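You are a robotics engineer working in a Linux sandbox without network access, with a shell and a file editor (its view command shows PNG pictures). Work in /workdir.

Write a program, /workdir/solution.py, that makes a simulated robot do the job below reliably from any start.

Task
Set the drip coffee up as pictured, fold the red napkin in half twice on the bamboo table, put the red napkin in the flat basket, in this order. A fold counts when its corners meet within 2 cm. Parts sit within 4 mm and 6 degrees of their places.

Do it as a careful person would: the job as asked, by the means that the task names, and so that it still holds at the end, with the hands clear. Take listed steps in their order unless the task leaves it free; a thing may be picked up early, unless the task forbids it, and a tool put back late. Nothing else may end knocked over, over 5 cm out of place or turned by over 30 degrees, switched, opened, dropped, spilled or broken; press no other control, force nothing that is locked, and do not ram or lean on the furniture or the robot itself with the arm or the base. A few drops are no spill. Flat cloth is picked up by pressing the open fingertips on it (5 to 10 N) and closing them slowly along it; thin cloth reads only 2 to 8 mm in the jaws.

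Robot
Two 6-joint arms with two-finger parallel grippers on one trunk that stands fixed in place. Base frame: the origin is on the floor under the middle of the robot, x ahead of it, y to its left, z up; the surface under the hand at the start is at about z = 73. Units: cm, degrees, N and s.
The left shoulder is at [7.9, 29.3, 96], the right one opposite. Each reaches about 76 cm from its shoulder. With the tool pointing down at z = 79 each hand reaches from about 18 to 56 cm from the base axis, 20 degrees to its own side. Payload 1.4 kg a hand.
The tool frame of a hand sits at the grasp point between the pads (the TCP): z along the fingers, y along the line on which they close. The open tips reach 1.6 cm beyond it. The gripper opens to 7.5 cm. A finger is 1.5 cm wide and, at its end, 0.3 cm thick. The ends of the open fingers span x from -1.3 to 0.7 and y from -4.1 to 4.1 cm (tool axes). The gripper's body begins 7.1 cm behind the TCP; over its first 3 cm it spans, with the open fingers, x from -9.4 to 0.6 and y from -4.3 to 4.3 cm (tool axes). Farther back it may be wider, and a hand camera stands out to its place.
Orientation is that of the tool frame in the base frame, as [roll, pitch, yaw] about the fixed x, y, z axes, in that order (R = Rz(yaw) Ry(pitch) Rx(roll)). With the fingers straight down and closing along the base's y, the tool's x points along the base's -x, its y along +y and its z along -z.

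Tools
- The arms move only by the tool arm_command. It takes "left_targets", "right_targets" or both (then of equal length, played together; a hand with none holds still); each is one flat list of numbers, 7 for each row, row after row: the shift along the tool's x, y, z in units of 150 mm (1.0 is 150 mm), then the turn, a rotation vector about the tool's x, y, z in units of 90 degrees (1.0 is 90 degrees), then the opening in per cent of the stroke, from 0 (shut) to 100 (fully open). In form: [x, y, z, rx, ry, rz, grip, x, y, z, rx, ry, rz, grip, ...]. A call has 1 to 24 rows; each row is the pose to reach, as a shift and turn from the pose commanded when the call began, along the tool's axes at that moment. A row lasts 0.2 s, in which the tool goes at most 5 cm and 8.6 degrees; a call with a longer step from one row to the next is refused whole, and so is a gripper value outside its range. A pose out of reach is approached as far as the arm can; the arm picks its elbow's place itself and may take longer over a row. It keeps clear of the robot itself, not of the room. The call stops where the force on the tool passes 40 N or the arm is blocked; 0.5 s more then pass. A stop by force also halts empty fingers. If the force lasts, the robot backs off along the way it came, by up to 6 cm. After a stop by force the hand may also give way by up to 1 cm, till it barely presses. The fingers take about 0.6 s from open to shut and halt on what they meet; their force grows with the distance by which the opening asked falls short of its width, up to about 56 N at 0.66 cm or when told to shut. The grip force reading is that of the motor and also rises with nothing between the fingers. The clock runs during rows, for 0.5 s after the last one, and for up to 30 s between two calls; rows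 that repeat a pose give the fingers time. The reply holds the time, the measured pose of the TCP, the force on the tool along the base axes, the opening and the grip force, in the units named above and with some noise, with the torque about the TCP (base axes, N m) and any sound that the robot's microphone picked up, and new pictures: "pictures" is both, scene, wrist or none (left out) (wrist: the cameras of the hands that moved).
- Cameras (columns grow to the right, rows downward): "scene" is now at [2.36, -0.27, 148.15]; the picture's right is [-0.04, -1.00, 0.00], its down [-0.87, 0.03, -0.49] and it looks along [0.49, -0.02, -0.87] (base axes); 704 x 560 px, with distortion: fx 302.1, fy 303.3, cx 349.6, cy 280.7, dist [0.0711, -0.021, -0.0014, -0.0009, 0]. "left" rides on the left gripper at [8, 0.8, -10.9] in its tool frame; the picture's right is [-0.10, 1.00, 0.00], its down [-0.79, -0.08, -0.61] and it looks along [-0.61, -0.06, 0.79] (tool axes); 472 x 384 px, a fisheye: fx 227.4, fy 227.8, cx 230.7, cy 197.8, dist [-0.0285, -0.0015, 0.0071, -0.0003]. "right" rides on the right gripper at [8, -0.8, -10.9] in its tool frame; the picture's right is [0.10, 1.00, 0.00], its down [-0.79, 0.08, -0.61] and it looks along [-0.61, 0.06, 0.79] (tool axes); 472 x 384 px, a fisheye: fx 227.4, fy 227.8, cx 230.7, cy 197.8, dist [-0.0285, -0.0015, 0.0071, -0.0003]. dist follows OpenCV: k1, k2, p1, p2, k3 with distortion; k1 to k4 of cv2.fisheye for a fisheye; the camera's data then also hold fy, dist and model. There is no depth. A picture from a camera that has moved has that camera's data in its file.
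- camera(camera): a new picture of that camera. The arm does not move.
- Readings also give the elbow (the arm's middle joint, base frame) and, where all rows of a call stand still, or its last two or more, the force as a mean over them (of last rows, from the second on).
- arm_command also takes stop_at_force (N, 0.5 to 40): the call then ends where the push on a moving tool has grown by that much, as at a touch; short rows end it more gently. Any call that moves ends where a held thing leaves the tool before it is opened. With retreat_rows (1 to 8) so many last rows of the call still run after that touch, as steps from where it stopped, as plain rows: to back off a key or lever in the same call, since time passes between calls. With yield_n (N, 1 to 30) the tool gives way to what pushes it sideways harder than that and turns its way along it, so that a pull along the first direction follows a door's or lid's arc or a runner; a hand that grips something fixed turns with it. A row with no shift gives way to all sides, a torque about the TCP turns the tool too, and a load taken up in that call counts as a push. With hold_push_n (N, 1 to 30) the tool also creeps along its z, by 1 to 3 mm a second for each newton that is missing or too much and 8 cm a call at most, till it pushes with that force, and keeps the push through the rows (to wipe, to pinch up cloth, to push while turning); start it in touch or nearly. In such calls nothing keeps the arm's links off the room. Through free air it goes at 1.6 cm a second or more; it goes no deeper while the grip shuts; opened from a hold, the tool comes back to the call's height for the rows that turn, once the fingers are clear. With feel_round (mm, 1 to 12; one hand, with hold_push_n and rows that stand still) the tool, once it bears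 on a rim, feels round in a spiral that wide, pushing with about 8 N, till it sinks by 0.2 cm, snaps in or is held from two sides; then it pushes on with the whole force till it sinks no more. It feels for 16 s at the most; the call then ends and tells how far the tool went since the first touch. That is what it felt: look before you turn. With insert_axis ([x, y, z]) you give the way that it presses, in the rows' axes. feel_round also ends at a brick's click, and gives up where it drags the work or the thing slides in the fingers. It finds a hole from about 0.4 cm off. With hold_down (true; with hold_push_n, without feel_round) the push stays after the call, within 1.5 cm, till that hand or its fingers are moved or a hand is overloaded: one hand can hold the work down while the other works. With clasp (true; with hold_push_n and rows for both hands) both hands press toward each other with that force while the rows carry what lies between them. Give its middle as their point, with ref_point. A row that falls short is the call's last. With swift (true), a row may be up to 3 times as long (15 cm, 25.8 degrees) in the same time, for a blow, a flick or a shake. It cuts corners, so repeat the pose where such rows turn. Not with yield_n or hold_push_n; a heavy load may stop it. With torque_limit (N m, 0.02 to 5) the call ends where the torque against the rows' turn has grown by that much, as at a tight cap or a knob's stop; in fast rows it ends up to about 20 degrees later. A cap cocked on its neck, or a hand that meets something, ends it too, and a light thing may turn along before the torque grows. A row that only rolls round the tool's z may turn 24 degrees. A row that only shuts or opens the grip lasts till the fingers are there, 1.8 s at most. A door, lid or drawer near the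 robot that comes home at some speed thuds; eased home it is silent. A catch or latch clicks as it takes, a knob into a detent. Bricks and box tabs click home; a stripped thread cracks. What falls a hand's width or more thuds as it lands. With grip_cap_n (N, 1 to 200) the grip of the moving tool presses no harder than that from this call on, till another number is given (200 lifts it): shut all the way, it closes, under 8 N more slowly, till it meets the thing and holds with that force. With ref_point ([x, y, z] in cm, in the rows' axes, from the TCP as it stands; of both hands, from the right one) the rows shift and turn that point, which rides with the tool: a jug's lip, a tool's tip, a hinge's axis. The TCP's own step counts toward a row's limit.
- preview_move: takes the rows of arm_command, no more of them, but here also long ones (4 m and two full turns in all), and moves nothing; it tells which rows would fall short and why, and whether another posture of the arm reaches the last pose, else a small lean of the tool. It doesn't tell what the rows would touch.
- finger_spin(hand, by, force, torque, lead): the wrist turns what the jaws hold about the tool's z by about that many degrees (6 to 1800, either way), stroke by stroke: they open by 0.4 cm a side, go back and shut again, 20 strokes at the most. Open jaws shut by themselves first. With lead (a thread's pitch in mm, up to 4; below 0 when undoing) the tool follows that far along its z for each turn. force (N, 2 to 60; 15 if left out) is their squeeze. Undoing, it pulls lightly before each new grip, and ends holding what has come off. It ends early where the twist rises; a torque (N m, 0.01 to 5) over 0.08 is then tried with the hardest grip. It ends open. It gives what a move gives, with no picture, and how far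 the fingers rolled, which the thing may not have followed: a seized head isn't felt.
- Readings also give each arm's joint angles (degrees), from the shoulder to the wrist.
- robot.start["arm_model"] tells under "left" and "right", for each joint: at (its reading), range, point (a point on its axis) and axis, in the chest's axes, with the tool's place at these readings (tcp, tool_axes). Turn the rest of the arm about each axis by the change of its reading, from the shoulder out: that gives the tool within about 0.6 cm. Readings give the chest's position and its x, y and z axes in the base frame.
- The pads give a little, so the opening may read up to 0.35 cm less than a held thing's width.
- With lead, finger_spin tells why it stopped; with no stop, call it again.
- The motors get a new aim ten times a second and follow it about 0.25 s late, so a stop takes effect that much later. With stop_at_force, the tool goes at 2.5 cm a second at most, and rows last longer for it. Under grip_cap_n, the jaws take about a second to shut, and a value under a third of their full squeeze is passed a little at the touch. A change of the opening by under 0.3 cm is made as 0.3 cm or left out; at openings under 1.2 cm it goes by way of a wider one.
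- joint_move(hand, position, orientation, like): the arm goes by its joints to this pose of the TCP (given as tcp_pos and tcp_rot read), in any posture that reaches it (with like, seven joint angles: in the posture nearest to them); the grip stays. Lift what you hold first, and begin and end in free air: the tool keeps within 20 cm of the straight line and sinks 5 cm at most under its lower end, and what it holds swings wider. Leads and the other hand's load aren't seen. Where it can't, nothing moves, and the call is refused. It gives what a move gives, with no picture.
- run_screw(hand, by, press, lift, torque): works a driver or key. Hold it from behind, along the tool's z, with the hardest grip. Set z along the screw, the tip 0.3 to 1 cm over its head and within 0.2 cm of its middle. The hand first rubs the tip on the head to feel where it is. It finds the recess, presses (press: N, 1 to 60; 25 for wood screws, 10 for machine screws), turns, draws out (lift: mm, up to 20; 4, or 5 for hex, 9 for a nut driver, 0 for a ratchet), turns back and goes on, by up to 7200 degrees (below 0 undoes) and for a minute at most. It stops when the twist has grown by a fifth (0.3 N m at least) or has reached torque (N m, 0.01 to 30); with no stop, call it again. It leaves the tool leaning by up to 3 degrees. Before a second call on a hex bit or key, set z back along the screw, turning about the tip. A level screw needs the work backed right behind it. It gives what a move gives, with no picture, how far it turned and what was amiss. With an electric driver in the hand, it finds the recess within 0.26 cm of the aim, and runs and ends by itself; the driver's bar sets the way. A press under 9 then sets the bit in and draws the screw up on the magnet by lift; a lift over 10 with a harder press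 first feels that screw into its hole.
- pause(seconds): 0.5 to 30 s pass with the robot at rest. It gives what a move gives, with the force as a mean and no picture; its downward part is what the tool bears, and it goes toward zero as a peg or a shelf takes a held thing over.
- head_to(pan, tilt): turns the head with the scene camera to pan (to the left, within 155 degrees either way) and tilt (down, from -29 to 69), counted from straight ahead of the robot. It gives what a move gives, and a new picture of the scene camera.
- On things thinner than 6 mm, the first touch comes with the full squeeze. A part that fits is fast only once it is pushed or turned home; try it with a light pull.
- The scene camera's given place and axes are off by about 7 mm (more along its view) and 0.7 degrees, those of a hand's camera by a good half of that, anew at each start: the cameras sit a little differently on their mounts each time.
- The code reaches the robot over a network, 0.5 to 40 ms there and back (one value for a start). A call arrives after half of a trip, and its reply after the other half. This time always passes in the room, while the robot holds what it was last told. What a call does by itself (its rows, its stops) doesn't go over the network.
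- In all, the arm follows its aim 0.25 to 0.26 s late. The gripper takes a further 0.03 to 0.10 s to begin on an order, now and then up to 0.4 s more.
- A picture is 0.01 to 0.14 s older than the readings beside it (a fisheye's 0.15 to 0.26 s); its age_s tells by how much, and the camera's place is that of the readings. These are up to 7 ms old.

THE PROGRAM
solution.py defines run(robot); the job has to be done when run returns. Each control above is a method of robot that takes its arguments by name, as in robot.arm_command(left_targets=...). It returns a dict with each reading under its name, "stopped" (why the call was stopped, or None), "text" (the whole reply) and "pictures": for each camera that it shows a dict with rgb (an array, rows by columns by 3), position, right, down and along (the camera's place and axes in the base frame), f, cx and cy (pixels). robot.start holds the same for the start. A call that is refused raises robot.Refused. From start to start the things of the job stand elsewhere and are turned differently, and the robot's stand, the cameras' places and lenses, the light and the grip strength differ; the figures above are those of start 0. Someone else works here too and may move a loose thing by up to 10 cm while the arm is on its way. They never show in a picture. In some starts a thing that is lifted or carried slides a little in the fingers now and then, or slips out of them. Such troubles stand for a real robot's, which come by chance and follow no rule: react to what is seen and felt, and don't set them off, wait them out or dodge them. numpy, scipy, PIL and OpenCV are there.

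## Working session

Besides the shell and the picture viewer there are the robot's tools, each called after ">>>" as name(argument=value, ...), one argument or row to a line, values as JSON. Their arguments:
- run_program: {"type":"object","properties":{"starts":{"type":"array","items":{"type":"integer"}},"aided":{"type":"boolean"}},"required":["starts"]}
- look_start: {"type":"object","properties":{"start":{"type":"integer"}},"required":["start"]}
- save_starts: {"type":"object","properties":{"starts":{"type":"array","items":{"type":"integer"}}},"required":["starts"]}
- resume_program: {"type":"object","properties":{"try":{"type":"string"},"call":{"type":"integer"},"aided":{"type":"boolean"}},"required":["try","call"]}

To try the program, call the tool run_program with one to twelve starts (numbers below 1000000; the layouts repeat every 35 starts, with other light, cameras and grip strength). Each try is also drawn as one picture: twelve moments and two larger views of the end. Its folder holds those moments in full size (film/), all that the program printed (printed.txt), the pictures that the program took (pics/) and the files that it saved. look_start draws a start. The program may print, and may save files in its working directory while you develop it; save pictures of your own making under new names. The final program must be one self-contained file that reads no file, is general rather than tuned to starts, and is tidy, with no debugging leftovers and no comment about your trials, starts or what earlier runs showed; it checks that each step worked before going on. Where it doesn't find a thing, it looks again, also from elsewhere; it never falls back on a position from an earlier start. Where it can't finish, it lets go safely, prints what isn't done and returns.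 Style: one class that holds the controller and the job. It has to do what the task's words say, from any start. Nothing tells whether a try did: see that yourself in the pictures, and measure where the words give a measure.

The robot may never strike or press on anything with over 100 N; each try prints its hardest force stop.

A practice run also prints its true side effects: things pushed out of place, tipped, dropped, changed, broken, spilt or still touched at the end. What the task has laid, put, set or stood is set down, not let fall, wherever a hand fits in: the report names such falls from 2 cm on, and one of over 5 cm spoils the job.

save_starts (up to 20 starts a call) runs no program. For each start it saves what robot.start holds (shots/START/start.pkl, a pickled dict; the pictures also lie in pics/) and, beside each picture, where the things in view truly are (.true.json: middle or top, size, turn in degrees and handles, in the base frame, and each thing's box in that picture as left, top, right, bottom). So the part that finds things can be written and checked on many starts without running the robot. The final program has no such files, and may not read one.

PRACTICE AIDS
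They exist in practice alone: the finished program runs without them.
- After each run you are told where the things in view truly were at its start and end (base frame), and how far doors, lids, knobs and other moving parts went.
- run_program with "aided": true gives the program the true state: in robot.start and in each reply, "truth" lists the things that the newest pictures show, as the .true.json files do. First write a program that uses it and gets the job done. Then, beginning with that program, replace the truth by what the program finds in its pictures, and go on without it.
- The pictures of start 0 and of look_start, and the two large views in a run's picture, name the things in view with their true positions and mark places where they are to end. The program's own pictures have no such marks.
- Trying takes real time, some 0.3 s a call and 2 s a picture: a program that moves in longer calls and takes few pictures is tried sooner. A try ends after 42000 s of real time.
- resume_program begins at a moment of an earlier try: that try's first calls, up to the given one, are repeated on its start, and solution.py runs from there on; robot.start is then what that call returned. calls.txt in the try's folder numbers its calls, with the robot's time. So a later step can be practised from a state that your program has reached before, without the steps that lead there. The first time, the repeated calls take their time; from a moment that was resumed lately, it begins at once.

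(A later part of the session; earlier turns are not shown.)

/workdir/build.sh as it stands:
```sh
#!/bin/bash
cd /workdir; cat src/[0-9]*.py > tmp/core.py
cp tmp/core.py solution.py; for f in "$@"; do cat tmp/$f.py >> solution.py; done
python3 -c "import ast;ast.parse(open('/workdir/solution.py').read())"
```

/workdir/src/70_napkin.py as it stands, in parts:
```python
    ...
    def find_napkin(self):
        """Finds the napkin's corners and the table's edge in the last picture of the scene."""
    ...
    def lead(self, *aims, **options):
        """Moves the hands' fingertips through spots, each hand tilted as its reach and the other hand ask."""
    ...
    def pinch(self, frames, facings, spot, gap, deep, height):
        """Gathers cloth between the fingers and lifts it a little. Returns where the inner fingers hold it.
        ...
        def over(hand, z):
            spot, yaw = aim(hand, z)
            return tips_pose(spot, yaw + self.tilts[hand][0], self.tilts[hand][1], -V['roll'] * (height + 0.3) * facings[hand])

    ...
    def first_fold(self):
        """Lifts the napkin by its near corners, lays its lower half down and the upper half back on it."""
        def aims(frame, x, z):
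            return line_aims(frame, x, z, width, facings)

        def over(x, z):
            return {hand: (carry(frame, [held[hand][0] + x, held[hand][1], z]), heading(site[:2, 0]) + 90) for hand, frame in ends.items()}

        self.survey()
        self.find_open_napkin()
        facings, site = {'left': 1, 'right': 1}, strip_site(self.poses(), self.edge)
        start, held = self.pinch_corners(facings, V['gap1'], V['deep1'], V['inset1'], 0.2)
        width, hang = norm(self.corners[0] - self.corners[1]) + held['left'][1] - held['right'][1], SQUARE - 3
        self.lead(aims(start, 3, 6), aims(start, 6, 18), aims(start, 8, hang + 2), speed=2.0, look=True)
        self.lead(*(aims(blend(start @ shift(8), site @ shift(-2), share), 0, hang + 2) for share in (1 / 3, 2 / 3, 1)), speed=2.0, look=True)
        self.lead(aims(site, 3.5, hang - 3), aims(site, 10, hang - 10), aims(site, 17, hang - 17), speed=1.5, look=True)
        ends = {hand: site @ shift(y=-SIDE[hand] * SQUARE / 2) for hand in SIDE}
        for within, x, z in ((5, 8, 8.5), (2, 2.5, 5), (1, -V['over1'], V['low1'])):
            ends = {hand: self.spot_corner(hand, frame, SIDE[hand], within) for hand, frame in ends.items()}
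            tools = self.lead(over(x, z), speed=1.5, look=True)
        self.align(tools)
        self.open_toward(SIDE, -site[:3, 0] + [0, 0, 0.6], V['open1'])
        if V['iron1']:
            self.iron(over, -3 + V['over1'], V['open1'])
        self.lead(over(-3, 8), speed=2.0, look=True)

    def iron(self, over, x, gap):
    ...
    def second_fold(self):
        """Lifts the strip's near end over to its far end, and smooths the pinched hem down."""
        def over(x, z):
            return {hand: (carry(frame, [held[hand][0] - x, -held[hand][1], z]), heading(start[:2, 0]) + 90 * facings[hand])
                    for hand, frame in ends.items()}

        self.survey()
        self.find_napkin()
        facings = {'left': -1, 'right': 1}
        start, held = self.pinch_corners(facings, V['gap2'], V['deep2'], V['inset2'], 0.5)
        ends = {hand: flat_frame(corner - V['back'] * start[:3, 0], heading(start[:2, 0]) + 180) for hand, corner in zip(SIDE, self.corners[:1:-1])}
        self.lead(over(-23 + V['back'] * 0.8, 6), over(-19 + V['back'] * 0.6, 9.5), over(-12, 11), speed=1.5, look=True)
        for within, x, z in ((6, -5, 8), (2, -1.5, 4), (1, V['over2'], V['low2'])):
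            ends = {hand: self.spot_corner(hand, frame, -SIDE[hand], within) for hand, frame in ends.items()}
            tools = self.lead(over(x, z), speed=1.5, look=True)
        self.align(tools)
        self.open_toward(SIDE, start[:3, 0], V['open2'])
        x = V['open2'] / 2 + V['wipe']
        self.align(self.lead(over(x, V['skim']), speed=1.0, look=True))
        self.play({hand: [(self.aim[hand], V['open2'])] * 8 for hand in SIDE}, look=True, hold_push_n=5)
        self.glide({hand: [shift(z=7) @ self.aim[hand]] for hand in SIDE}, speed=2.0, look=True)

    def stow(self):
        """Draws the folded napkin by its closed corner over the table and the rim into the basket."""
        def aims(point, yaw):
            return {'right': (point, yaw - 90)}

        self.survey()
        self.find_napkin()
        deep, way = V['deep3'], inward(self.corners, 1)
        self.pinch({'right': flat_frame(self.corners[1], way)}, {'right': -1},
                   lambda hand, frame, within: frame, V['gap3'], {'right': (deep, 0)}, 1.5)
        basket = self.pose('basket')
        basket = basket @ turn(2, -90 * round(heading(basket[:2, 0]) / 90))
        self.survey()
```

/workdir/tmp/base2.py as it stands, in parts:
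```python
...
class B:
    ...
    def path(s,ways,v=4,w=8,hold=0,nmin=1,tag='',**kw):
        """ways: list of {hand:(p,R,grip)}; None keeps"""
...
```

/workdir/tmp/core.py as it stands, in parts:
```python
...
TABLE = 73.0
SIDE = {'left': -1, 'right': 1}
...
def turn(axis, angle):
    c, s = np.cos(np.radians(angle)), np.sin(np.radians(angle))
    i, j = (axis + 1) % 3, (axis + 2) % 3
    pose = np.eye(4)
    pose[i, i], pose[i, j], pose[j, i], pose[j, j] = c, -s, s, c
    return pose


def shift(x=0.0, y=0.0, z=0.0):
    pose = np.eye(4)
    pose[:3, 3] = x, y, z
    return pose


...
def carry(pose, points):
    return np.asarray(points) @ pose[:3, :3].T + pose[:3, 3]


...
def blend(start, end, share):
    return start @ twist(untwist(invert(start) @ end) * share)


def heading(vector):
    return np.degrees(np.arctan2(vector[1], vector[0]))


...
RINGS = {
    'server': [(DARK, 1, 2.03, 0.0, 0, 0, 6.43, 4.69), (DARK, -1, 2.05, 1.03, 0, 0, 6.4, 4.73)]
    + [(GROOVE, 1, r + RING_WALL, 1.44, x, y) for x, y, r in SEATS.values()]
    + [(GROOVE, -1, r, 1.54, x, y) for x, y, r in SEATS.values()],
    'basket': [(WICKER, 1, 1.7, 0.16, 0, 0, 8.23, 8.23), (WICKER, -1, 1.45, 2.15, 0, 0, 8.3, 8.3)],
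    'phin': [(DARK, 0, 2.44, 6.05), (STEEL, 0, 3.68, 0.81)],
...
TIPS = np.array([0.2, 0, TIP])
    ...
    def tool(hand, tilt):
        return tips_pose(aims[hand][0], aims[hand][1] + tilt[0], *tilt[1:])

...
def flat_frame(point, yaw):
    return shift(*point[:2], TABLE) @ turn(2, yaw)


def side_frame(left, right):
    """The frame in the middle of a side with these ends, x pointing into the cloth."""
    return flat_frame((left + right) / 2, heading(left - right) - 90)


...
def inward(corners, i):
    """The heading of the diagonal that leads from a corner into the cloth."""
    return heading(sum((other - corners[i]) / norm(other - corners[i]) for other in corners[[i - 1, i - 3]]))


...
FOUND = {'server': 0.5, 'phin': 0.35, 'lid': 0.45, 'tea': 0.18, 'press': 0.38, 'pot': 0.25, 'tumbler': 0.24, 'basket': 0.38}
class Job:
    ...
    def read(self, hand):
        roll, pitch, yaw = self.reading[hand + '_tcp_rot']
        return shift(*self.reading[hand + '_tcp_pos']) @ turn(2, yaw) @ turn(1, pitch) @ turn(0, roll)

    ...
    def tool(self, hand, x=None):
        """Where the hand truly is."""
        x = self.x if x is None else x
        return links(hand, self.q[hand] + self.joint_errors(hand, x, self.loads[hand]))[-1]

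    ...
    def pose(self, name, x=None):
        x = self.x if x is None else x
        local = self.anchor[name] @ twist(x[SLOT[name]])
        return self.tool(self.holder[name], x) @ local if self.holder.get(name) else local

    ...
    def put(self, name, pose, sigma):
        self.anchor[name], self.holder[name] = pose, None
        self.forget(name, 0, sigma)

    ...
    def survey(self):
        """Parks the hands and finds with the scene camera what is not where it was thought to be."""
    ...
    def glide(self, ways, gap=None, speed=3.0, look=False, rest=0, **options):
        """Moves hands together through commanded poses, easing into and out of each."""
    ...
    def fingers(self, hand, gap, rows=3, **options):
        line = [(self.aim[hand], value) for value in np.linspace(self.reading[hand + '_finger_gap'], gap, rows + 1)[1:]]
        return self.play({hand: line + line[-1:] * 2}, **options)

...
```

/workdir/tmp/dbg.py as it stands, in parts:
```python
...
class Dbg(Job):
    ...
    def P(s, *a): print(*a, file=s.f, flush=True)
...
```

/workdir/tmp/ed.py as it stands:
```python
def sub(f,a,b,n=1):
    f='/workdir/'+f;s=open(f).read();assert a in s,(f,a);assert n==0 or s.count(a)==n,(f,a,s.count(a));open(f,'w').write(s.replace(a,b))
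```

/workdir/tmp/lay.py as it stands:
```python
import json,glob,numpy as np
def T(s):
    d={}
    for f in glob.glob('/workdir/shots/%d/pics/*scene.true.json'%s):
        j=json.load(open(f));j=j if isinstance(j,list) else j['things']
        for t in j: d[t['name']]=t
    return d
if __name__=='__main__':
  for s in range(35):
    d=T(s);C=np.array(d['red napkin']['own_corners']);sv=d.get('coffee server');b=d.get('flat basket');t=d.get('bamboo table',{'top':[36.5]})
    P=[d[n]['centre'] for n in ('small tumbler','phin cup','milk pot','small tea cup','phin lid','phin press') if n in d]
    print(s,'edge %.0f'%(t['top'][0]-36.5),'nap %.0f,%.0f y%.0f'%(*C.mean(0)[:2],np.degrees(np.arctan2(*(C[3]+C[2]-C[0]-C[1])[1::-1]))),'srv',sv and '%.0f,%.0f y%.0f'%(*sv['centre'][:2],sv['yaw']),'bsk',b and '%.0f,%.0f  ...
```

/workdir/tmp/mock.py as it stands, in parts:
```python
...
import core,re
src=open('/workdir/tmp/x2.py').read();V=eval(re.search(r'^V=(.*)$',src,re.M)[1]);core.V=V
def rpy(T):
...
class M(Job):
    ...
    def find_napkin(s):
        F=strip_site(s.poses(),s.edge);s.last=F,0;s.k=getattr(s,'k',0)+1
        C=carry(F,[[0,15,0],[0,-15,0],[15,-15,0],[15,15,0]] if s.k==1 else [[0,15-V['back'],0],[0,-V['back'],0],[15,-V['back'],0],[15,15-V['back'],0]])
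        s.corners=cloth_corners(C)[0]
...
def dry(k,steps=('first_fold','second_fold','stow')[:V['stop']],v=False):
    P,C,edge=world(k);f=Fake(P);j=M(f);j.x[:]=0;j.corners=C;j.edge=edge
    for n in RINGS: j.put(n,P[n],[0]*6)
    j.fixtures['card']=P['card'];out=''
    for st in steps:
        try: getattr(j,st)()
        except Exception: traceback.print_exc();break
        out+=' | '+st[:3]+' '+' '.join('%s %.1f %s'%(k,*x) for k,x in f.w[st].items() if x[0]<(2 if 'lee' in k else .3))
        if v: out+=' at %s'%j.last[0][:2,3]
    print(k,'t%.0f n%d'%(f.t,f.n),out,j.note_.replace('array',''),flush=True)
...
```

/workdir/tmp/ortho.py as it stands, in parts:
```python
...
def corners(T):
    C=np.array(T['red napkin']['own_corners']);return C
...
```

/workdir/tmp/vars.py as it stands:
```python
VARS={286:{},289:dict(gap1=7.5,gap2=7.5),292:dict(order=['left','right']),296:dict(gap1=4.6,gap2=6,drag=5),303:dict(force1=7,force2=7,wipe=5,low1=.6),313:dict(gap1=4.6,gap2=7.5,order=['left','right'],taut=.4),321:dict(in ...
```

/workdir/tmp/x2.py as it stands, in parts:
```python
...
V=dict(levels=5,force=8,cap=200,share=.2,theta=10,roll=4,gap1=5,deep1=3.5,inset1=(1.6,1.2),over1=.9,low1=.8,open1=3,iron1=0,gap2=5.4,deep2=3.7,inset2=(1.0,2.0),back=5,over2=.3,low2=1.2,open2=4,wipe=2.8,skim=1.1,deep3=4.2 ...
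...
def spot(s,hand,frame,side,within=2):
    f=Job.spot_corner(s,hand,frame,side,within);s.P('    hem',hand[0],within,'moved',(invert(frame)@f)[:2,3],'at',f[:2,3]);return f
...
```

```bash
cd /workdir/tmp; python3 lay.py; cat ov2.py ov3.py rp.py | head -70; sed -n 1,40p plan2.py
```

```text
0 edge 24 nap 46,20 y2 srv 55,-6 y-92 bsk 44,-31 y-91 part ymax 3
1 edge 28 nap 52,12 y5 srv 62,-20 y-80 bsk 48,-43 y-91 part ymax -7
2 edge 28 nap 46,22 y-4 srv 61,-5 y-93 bsk 45,-33 y-99 part ymax 2
3 edge 28 nap 50,18 y1 srv 62,-14 y-80 bsk 54,-38 y-92 part ymax -3
4 edge 28 nap 51,22 y-3 srv 67,-5 y-83 bsk 46,-33 y-85 part ymax 2
5 edge 34 nap 58,13 y-3 srv 70,-15 y-79 bsk 54,-43 y-90 part ymax -9
6 edge 24 nap 45,8 y-0 srv 56,-23 y-94 bsk 43,-47 y-85 part ymax -13
7 edge 18 nap 37,7 y-4 srv 52,-24 y-72 bsk 36,-48 y-91 part ymax -12
8 edge 18 nap 42,16 y3 srv 51,-16 y-81 bsk 38,-38 y-93 part ymax -4
9 edge 34 nap 53,7 y-6 srv 64,-24 y-90 bsk 54,-48 y-94 part ymax -13
10 edge 28 nap 48,23 y-2 srv 66,-6 y-104 bsk 46,-33 y-92 part ymax 2
11 edge 24 nap 42,23 y-3 srv 56,-7 y-81 bsk 42,-33 y-88 part ymax 2
12 edge 28 nap 48,12 y-2 srv 61,-18 y-85 bsk 46,-42 y-90 part ymax -10
13 edge 28 nap 50,26 y-2 srv 58,-5 y-87 bsk 50,-29 y-90 part ymax 7
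14 edge 28 nap 51,18 y-3 srv 60,-14 y-90 bsk 51,-38 y-93 part ymax -4
15 edge 28 nap 48,21 y-0 srv 60,-4 y-93 bsk 55,-33 y-88 part ymax 2
16 edge 34 nap 55,8 y-5 srv 66,-25 y-95 bsk 54,-48 y-83 part ymax -13
17 edge 34 nap 55,11 y-2 srv 66,-22 y-89 bsk 51,-43 y-86 part ymax -10
18 edge 34 nap 58,22 y2 srv 67,-10 y-75 bsk 52,-33 y-88 part ymax 1
19 edge 24 nap 46,17 y4 srv 62,-14 y-91 bsk 41,-37 y-90 part ymax -2
20 edge 24 nap 42,21 y-7 srv 54,-9 y-90 bsk 38,-33 y-91 part ymax 0
21 edge 28 nap 47,12 y1 srv 60,-15 y-89 bsk 48,-42 y-85 part ymax -9
22 edge 0 nap 58,22 y-7 srv 65,-8 y-95 bsk 54,-33 y-92 part ymax -0
23 edge 28 nap 48,7 y0 srv 64,-24 y3 bsk 51,-47 y-87 part ymax -14
24 edge 34 nap 56,11 y-9 srv 67,-19 y-71 bsk 58,-43 y-87 part ymax -7
25 edge 34 nap 57,18 y-2 srv 65,-11 y-93 bsk 52,-38 y-83 part ymax -4
26 edge 24 nap 41,12 y-2 srv 55,-18 y-89 bsk 44,-43 y-88 part ymax -8
27 edge 34 nap 55,11 y-2 srv 66,-21 y91 bsk 55,-42 y-88 part ymax -7
28 edge 28 nap 53,28 y-2 srv 62,-2 y81 bsk 60,-28 y-82 part ymax 7
29 edge 18 nap 37,13 y-0 srv 50,-18 y-91 bsk 39,-43 y-89 part ymax -7
30 edge 34 nap 55,17 y-2 srv 66,-15 y-85 bsk 53,-37 y-92 part ymax -1
31 edge 34 nap 56,12 y-7 srv 68,-16 y-89 bsk 52,-42 y-92 part ymax -9
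32 edge 28 nap 47,18 y0 srv 63,-13 y-94 bsk 46,-37 y-90 part ymax -2
33 edge 24 nap 48,12 y-3 srv 61,-22 y-89 bsk 41,-43 y-85 part ymax -9
34 edge 28 nap 50,16 y-2 srv 60,-13 y-90 bsk 46,-38 y-94 part ymax -4
# ov2.py cols scale run:obs,obs ... 
from rp import *
ims=[];sc=float(sys.argv[2])
for spec in sys.argv[3:]:
  run,obs=spec.split(':');L=load(run.replace('_','_start'))
  for a in obs.split(','):
    e=L[int(a)];p=pic(e);im=p['rgb'][...,::-1]
    if e['cam']=='scene':
        u=project(p,carry(invert(camera_pose(p)),e['state']['truth']['red napkin']['centre']))
        im=cv2.resize(cv2.getRectSubPix(np.ascontiguousarray(im),(140,90),tuple(u)),(280,180),interpolation=cv2.INTER_CUBIC)
    else: im=im[50:266,68:404][::-1,::-1];im=cv2.resize(im,(280,180),interpolation=cv2.INTER_AREA) if sc<=1 else im
    im=cv2.resize(im,(int(280*sc),int(180*sc)),interpolation=cv2.INTER_CUBIC);cv2.putText(im,run[4:]+':'+a+e['cam'][0],(3,14),0,.5,(0,0,0),2);ims.append(im)
cv2.imwrite('/workdir/tmp/a.png',mont(ims,int(sys.argv[1])))
# ov3.py cols run:obs,obs ...  zoom on the fingertips
from rp import *
ims=[]
for spec in sys.argv[2:]:
  run,obs=spec.split(':');L=load(run.replace('_','_start'))
  for a in obs.split(','):
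    e=L[int(a)];p=pic(e);im=p['rgb'][...,::-1][::-1,::-1]
    im=cv2.resize(np.ascontiguousarray(im[165:275,160:325]),(264,176),interpolation=cv2.INTER_CUBIC);cv2.putText(im,run[4:]+':'+a+e['cam'][0],(3,14),0,.5,(0,255,255),2);ims.append(im)
cv2.imwrite('/workdir/tmp/a.png',mont(ims,int(sys.argv[1])))
import pickle,cv2,numpy as np,sys,glob,copy
sys.path.insert(0,'/workdir/tmp')
import core as c
from core import *
from mont import mont
from shapefit import drawfit,NM
np.set_printoptions(precision=2,suppress=True,linewidth=170)
def load(run):
    L=[];f=open(glob.glob('/workdir/runs/'+run+'/log.pkl')[0],'rb')
    while True:
        try: L.append(pickle.load(f))
        except Exception: break
    return L
def pic(e): return dict(e['pic'],rgb=cv2.imdecode(e['png'],1))
def job(e):
    j=Job.__new__(Job);j.__dict__.update(copy.deepcopy(e['state']));j.pictures={};return j
def show(j,cam,sc=2,names=None):
    p=j.pictures[cam];P={n:j.pose(n) for n in j.anchor}
    return drawfit(p,p['rgb'],j.eye(cam),P,sc,names)
def crop(j,cam,name,im,sc,half=110,z=3):
    u=project(j.pictures[cam],carry(invert(j.eye(cam))@j.pose(name),[0,0,z]))
    x,y=int(u[0]*sc),int(u[1]*sc);h=int(half*sc)
    im=cv2.copyMakeBorder(im,h,h,h,h,0);return im[max(y,0):max(y,0)+2*h,max(x,0):max(x,0)+2*h]
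if __name__=='__main__':
    L=load(sys.argv[1]);name=sys.argv[2];ims=[];sc=float(sys.argv[3]);half=int(sys.argv[4])
    for a in sys.argv[5:]:
        raw=a.endswith('r');e=L[int(a.rstrip('r'))];j=job(e);j.observe(e['cam'],pic(e))
        im=show(j,e['cam'],sc,['basket'] if raw else None)
        if raw: im=cv2.resize(pic(e)['rgb'][...,::-1],None,fx=sc,fy=sc,interpolation=cv2.INTER_CUBIC)
        if name!='all': im=crop(j,e['cam'],name,im,sc,half)
        im=np.ascontiguousarray(im);cv2.putText(im,a,(5,20),0,.7,(0,255,255),2);ims.append(im)
    cv2.imwrite('/workdir/tmp/a.png',mont(ims,max(1,min(len(ims),1400//ims[0].shape[1]))))
import sys,pickle,time;sys.path.insert(0,'/workdir/tmp')
from core import *
from lay import T
np.set_printoptions(precision=0,suppress=True,linewidth=200)
LY=pickle.load(open('/workdir/tmp/layouts.pkl','rb'))
def world(s):
    P=dict(LY[s]);P.pop('napkin',None)
    for n in STACKING: P[n]=seat(n,P)
    P['table']=shift(z=TABLE);P['card']=shift(*P['server'][:3,3])@CARD
    d=T(s);C=np.array(d['red napkin']['own_corners']);edge=d.get('bamboo table',{'top':[70]})['top'][0]-35.3
    return P,C,edge
if __name__=='__main__':
  for s in map(int,sys.argv[1:]):
    P,C,edge=world(s);H=side_frame(C[0],C[1]);t0=time.time()
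    print('layout',s,'edge',edge,'near',C[:2,:2].ravel())
    for hand in SIDE:
        for f in (1,-1):
            r=[ease(corner_aims(H,x,z,27,{hand:f}),P,level=[hand]*(z==0))[1:] for x,z in ((1.5,0),(8,31))]
            print('  pinch1',hand,f,[(t[hand],round(c,1)) for t,c in r])
    for th in (0,20,40):
        S=flat_frame([0,0],th-90);pts=np.array([[x,y,0] for x in (0,9,19) for y in (-15,-7,0,7,15)])
        S=shift(max(edge+2,26)-carry(S,pts)[:,0].min(),-10)@S
        while distance(np.column_stack([carry(S,pts),0*pts[:,0]]),'server',P['server'])<2.5 or S[1,3]<P['server'][1,3]+10: S=shift(y=1)@S
        out=[];g=None
        for x,z in ((-3,31),(18,11),(2,1)):
            _,g,c=ease(corner_aims(S,x,z,27,{'left':1,'right':1}),P,g);out.append((g['left'],g['right'],round(c,1)))
        print(' th',th,S[:2,3],*out)
        E=S@shift(7.2,-15)@turn(2,90)
        for fl,fr in itertools.product((1,-1),(1,-1)):
            out=[];g=None
            for x,z,lv in ((2,0,['left']),(6,31,[]),(18,11,[]),(2,1.5,[])):
                _,g,c=ease(corner_aims(E,x,z,10,{'left':fl,'right':fr}),P,g,lv);out.append(round(c,1))
                if z==0: out+=[g['left'],g['right']]
            print('    fold2',fl,fr,*out)
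    print(time.time()-t0)
```

View /workdir/start0/pics/000_scene.png

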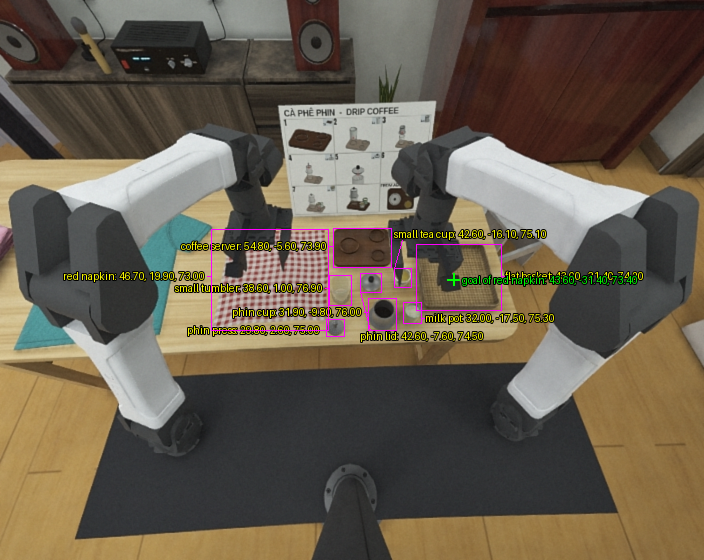

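```bash
cd /workdir; cat tmp/ed.py; sed -n 1,88p src/35_search.py | sed -n 50,88p; python3 - <<'E'
import sys;sys.path.insert(0,'tmp')
from ed import sub
f='src/70_napkin.py'
sub(f,"""        ends = {hand: flat_frame(corner - V['back'] * start[:3, 0], heading(start[:2, 0]) + 180) for hand, corner in zip(SIDE, self.corners[:1:-1])}
        self.lead(over(-23 + V['back'] * 0.8, 6), over(-19 + V['back'] * 0.6, 9.5), over(-12, 11), speed=1.5, look=True)
""","""        back = max(self.corners[2:, 0].mean() - max(V['far'], self.edge + 18), 0)
        ends = {hand: flat_frame(corner - back * start[:3, 0], heading(start[:2, 0]) + 180) for hand, corner in zip(SIDE, self.corners[:1:-1])}
        self.lead(over(-27.5, 6), over(-24, 10), over(-14, 11.5), speed=1.5, look=True)
""")
sub(f,"""        self.glide({hand: [shift(z=7) @ self.aim[hand]] for hand in SIDE}, speed=2.0, look=True)

""","""        self.glide({hand: [shift(z=7) @ self.aim[hand]] for hand in SIDE}, speed=2.0, look=True)
        self.glide({hand: [shift(-5, -10 * SIDE[hand], 4) @ self.aim[hand]] for hand in SIDE})

""")
s=open(f).read();i=s.index('    def stow(self):')
s=s[:i]+'''    def stow(self):
        """Draws the folded napkin over the table and the rim into the basket."""
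        def aim(frame, z):
            return {'right': (carry(frame, [0, 0, z]), heading(frame[:2, 0]) - 90)}

        self.survey()
        self.find_napkin()
        basket = self.pose('basket')
        basket = flat_frame(basket[:3, 3], (heading(basket[:2, 0]) + 45) % 90 - 45)
        if V['carry'] == 'corner':
            start, end = flat_frame(self.corners[1], inward(self.corners, 1)), basket @ shift(V['endx'], -7.6) @ turn(2, 70)
        else:
            start, end = side_frame(*self.corners[1:3]) @ shift(y=V['off3']), basket @ shift(-V['off3'], -7.6) @ turn(2, 90)
        held = self.pinch({'right': start}, {'right': -1}, lambda hand, frame, within: frame, V['gap3'], {'right': (V['deep3'], 0)}, 1.5)
        start, end = start @ shift(held['right'][0] / 2), end @ shift(held['right'][0] - 1)
        gate = flat_frame([min(end[0, 3], self.pose('server')[0, 3] - 17), basket[1, 3] + 14], 90)
        self.lead(aim(flat_frame([gate[0, 3], start[1, 3] - 7], 80), V['z3']), aim(gate, V['z3']), speed=1.5, look=True)
        self.lead(aim(blend(gate, end, 0.45), V['z3'] + 1), speed=1.5, look=True)
        self.lead(aim(end @ shift(1), V['z3']), speed=1.5, look=True)
        self.lead(aim(end, 2.2), speed=1.0, look=True)
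        self.fingers('right', 3.0, look=True)
        self.lead(aim(end, 9), speed=1.5, look=True)
'''
open(f,'w').write(s)
sub('tmp/x2.py',"back=5,","far=50,carry='side',off3=0,endx=-5,z3=6,")
sub('tmp/x2.py',"stop=2","stop=3")
sub('tmp/mock.py',"[[0,15-V['back'],0],[0,-V['back'],0],[15,-V['back'],0],[15,15-V['back'],0]]","[[0,15-B,0],[0,-B,0],[15,-B,0],[15,15-B,0]]")
sub('tmp/mock.py',"s.k=getattr(s,'k',0)+1","s.k=getattr(s,'k',0)+1;B=carry(F,[7,15,0])[0]-max(V['far'],s.edge+18)")
sub('tmp/mock.py',"for n in RINGS: j.put(n,P[n],[0]*6)","for n in FOUND: j.put(n,P[n],[0]*6)")
E
echo "VARS={}" > tmp/vars.py; ./build.sh dbg vars x2; cd tmp; time python3 mock.py 6 9 12 16 17 23 33
```

```text
def sub(f,a,b,n=1):
    f='/workdir/'+f;s=open(f).read();assert a in s,(f,a);assert n==0 or s.count(a)==n,(f,a,s.count(a));open(f,'w').write(s.replace(a,b))
        pose = fit_edges(picture, invert(camera) @ pose, np.diag([0.4, 0.4, 0.05, 0.3, 0.3, 4]) ** 2, edges_at)[0]
        score = match(picture, pose, edges_at(pose), none) * likeness(picture, pose, name, none)
        finds.append((score[0], camera @ pose))
    return sorted(finds, key=lambda find: -find[0])


# The spots of the table at which pictures are read for cloth and for the table's edge.
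PITCH = 0.2
GRID = np.dstack(np.meshgrid(np.arange(12, 85, PITCH), np.arange(-68, 58, PITCH), TABLE + 0.2, indexing='ij'))


def from_above(picture, camera):
    """The picture's planes at the grid's spots, with colours beyond the table's, and where they can be seen."""
    pixels = project(picture, carry(invert(camera), GRID))
    return sample(picture['planes'], pixels) - picture['tint'], sample(picture['clear'], pixels) > 0.9


def cloth_spots(picture, camera):
    """The spots that the largest patch of red and white check covers."""
    planes, clear = from_above(picture, camera)
    light, blue, red = np.moveaxis(planes, 2, 0)
    pink = (blue + 0.7 * red > 0.135) & (light + 1.5 * red > 0.35) & clear
    check = cv2.blur((pink & (red > 0.08)).astype(np.float32), (11, 11)) > 0.2
    mask = pink & (cv2.dilate(check.astype(np.uint8), np.ones((13, 13), np.uint8)) > 0)
    count, labels = cv2.connectedComponents(mask.astype(np.uint8))
    return GRID[labels == 1 + np.argmax(np.bincount(labels[mask] - 1, minlength=1))] if count > 1 else GRID[:0, 0]


def cloth_corners(spots):
    """The corners of a patch, counter-clockwise from the near left, and its frame."""
    (x, y), _, angle = cv2.minAreaRect(spots[:, :2].astype(np.float32))
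    frame = shift(x, y, TABLE) @ turn(2, (angle + 45) % 90 - 45)
    return spots[np.argmax(carry(invert(frame), spots)[:, :2] @ np.sign(CORNERS[:, :2]).T, axis=0)], frame


def table_edge(picture, camera, y):
    """How far ahead the table begins near y."""
    light = np.median(from_above(picture, camera)[0][:, abs(GRID[0, :, 1] - y) < 22, 0], axis=1)[:150]
    return GRID[3 + np.argmax((light[6:] - light[:-6]) * light[6:] ** 2), 0, 0]
6 t132 n60  | fir  at [41.  6.] | sec rclr 0.2 open_toward room -2.2 survey>park>travel llee 0.9 lead at [41.  6.] | sto  at [41.  6.]  [([0., 4., 0.]), ([0., 4., 0.])] [([ 0., 28.,  0.]), ([ 0., 25.,  0.])] [([ 0., 13.,  0.])]
9 t130 n60  | fir  at [51.  5.] | sec room 0.2 lead llee -0.8 open_toward at [51.  5.] | sto  at [51.  5.]  [([0., 4., 0.]), ([0., 4., 0.])] [([ 0., 28.,  0.]), ([ 0., 25.,  0.])] [([ 0., 13.,  0.])]
12 t132 n61  | fir  at [46. 11.] | sec room -3.5 survey>park>travel llee 1.1 lead at [46. 11.] | sto  at [46. 11.]  [([0., 4., 0.]), ([0., 4., 0.])] [([ 0., 28.,  0.]), ([ 0., 25.,  0.])] [([ 0., 13.,  0.])]
16 t130 n60  | fir  at [51.  4.] | sec room -0.0 survey>park>travel at [51.  4.] | sto  at [51.  4.]  [([0., 4., 0.]), ([0., 4., 0.])] [([ 0., 28.,  0.]), ([ 0., 25.,  0.])] [([ 0., 13.,  0.])]
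17 t130 n60  | fir  at [51.  7.] | sec room -0.1 survey>park>travel at [51.  7.] | sto  at [51.  7.]  [([0., 4., 0.]), ([0., 4., 0.])] [([ 0., 28.,  0.]), ([ 0., 25.,  0.])] [([ 0., 13.,  0.])]
23 t132 n59  | fir  at [46.  3.] | sec room 0.2 lead llee 1.1 lead at [46.  3.] | sto  at [46.  3.]  [([0., 4., 0.]), ([0., 4., 0.])] [([ 0., 28.,  0.]), ([ 0., 25.,  0.])] [([ 0., 13.,  0.])]
33 t131 n58  | fir  at [41.  6.] | sec room -2.2 survey>park>travel llee 0.9 lead at [41.  6.] | sto  at [41.  6.]  [([0., 4., 0.]), ([0., 4., 0.])] [([ 0., 28.,  0.]), ([ 0., 25.,  0.])] [([ 0., 13.,  0.])]
real	0m16.211s
user	0m16.229s
sys	0m0.056s
```

```bash
cd /workdir; python3 - <<'E'
import sys;sys.path.insert(0,'tmp')
from ed import sub
f='src/70_napkin.py'
sub(f,"""        self.glide({hand: [shift(z=7) @ self.aim[hand]] for hand in SIDE}, speed=2.0, look=True)
        self.glide({hand: [shift(-5, -10 * SIDE[hand], 4) @ self.aim[hand]] for hand in SIDE})

""","""        self.withdraw()

    def withdraw(self):
        \"\"\"Takes both hands up off the cloth, and then apart.\"\"\"
        self.glide({hand: [shift(z=7) @ self.aim[hand]] for hand in SIDE}, speed=2.0, look=True)
        self.lead({hand: (carry(self.tool(hand), TIPS) * [0.5, 0.3, 0] + [20, -16 * SIDE[hand], 15 + TABLE], 0) for hand in SIDE})

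""")
sub(f,"""        self.lead(over(-3, 8), speed=2.0, look=True)
""","""        self.lead(over(-2.5, 3), speed=1.5)
        self.withdraw()
""")
sub(f,"""+ [20, -16 * SIDE[hand], 15 + TABLE], 0) for hand in SIDE})""","""+ [18, -19 * SIDE[hand], 17 + TABLE], 0) for hand in SIDE})""")
E
./build.sh dbg vars x2; cd tmp; time python3 mock.py 6 9 12 16 17 23 33
```

```text
6 t131 n61  | fir llee -1.4 withdraw at [41.  6.] | sec rclr 0.2 open_toward room 0.2 lead llee 0.9 lead at [41.  6.] | sto  at [41.  6.]  [([0., 4., 0.]), ([0., 4., 0.])] [([ 0., 28.,  0.]), ([ 0., 25.,  0.])] [([ 0., 13.,  0.])]
9 t128 n60  | fir llee 0.4 withdraw at [51.  5.] | sec room 0.2 lead llee -0.8 open_toward at [51.  5.] | sto  at [51.  5.]  [([0., 4., 0.]), ([0., 4., 0.])] [([ 0., 28.,  0.]), ([ 0., 25.,  0.])] [([ 0., 13.,  0.])]
12 t131 n61  | fir llee -4.3 withdraw room -2.1 withdraw at [46. 11.] | sec room 0.2 lead llee 1.1 lead at [46. 11.] | sto  at [46. 11.]  [([0., 4., 0.]), ([0., 4., 0.])] [([ 0., 28.,  0.]), ([ 0., 25.,  0.])] [([ 0., 13.,  0.])]
16 t129 n60  | fir llee -1.8 withdraw at [51.  4.] | sec room 0.2 lead at [51.  4.] | sto  at [51.  4.]  [([0., 4., 0.]), ([0., 4., 0.])] [([ 0., 28.,  0.]), ([ 0., 25.,  0.])] [([ 0., 13.,  0.])]
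17 t128 n60  | fir llee -0.4 withdraw at [51.  7.] | sec room 0.2 lead at [51.  7.] | sto  at [51.  7.]  [([0., 4., 0.]), ([0., 4., 0.])] [([ 0., 28.,  0.]), ([ 0., 25.,  0.])] [([ 0., 13.,  0.])]
23 t130 n59  | fir llee -4.9 withdraw at [46.  3.] | sec room 0.2 lead llee 1.1 lead at [46.  3.] | sto  at [46.  3.]  [([0., 4., 0.]), ([0., 4., 0.])] [([ 0., 28.,  0.]), ([ 0., 25.,  0.])] [([ 0., 13.,  0.])]
33 t130 n59  | fir llee -1.4 withdraw at [41.  6.] | sec room 0.2 lead llee 0.9 lead at [41.  6.] | sto  at [41.  6.]  [([0., 4., 0.]), ([0., 4., 0.])] [([ 0., 28.,  0.]), ([ 0., 25.,  0.])] [([ 0., 13.,  0.])]
real	0m17.134s
user	0m17.181s
sys	0m0.044s
```

```bash
cd /workdir; python3 - <<'E'
import sys;sys.path.insert(0,'tmp')
from ed import sub
f='src/70_napkin.py'
s=open(f).read();i=s.index('    def withdraw(self):');j=s.index('    def stow(self):')
s=s[:i]+'''    def withdraw(self, aims):
        """Takes both hands up off the cloth, and then apart."""
        self.lead(aims, speed=2.0, look=True)
        self.lead({hand: (spot + [0.3 * (35 - spot[0]), -13 * SIDE[hand], 8], 0.6 * yaw) for hand, (spot, yaw) in aims.items()})

'''+s[j:]
s=s.replace("""        self.lead(over(-2.5, 3), speed=1.5)
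        self.withdraw()
""","""        self.withdraw(over(-3, 8))
""").replace("        self.withdraw()\n","        self.withdraw(over(x, 8))\n")
open(f,'w').write(s)
E
./build.sh dbg vars x2; cd tmp; time python3 mock.py 6 9 12 16 17 23 33
```

```text
6 t131 n60  | fir  at [41.  6.] | sec rclr 0.2 open_toward room 0.2 lead llee 0.9 lead at [41.  6.] | sto  at [41.  6.]  [([0., 4., 0.]), ([0., 4., 0.])] [([ 0., 28.,  0.]), ([ 0., 25.,  0.])] [([ 0., 13.,  0.])]
9 t128 n59  | fir  at [51.  5.] | sec room 0.2 lead llee -0.8 open_toward at [51.  5.] | sto  at [51.  5.]  [([0., 4., 0.]), ([0., 4., 0.])] [([ 0., 28.,  0.]), ([ 0., 25.,  0.])] [([ 0., 13.,  0.])]
12 t130 n60  | fir  at [46. 11.] | sec room 0.2 lead llee 1.1 lead at [46. 11.] | sto  at [46. 11.]  [([0., 4., 0.]), ([0., 4., 0.])] [([ 0., 28.,  0.]), ([ 0., 25.,  0.])] [([ 0., 13.,  0.])]
16 t129 n59  | fir  at [51.  4.] | sec room 0.2 lead at [51.  4.] | sto  at [51.  4.]  [([0., 4., 0.]), ([0., 4., 0.])] [([ 0., 28.,  0.]), ([ 0., 25.,  0.])] [([ 0., 13.,  0.])]
17 t128 n59  | fir  at [51.  7.] | sec room 0.2 lead at [51.  7.] | sto  at [51.  7.]  [([0., 4., 0.]), ([0., 4., 0.])] [([ 0., 28.,  0.]), ([ 0., 25.,  0.])] [([ 0., 13.,  0.])]
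23 t129 n58  | fir  at [46.  3.] | sec room 0.2 lead llee 1.1 lead at [46.  3.] | sto  at [46.  3.]  [([0., 4., 0.]), ([0., 4., 0.])] [([ 0., 28.,  0.]), ([ 0., 25.,  0.])] [([ 0., 13.,  0.])]
33 t129 n58  | fir  at [41.  6.] | sec room 0.2 lead llee 0.9 lead at [41.  6.] | sto  at [41.  6.]  [([0., 4., 0.]), ([0., 4., 0.])] [([ 0., 28.,  0.]), ([ 0., 25.,  0.])] [([ 0., 13.,  0.])]
real	0m16.614s
user	0m16.677s
sys	0m0.028s
```

```bash
cd /workdir; python3 - <<'E'
import sys;sys.path.insert(0,'tmp')
from ed import sub
f='src/70_napkin.py'
sub(f,"over(-27.5, 6), over(-24, 10), over(-14, 11.5)","over(-20.5, 6), over(-17.5, 10), over(-11, 11)")
E
cat > tmp/vars.py <<'E'
VARS={327:dict(),338:dict(cap=12,carry='corner'),348:dict(iron1=1,off3=-3),356:dict(deep1=3.2,gap1=4.6,deep2=3.3,gap2=5,carry='corner',cap=25),362:dict(cap=7,wipe=3.5,skim=.8,deep3=5,gap3=6.5),373:dict(iron1=1,over1=.4,wipe=2,deep2=4.2,gap2=6,carry='corner',deep3=5,gap3=6.5),383:dict(cap=12,iron1=1,z3=4.5,off3=-2)}
E
./build.sh dbg vars x2; cd tmp; python3 mock.py 6 9 12 | cut -c1-130
```

```text
6 t126 n59  | fir  at [41.  6.] | sec rclr -0.2 lead room 0.2 pinch_corners>pinch at [41.  6.] | sto  at [41.  6.]  [([0., 4., 0.]
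9 t125 n58  | fir  at [51.  5.] | sec room 0.2 pinch_corners>pinch at [51.  5.] | sto  at [51.  5.]  [([0., 4., 0.]), ([0., 4., 0.
12 t125 n59  | fir  at [46. 11.] | sec room 0.2 pinch_corners>pinch at [46. 11.] | sto  at [46. 11.]  [([0., 4., 0.]), ([0., 4., 0
```

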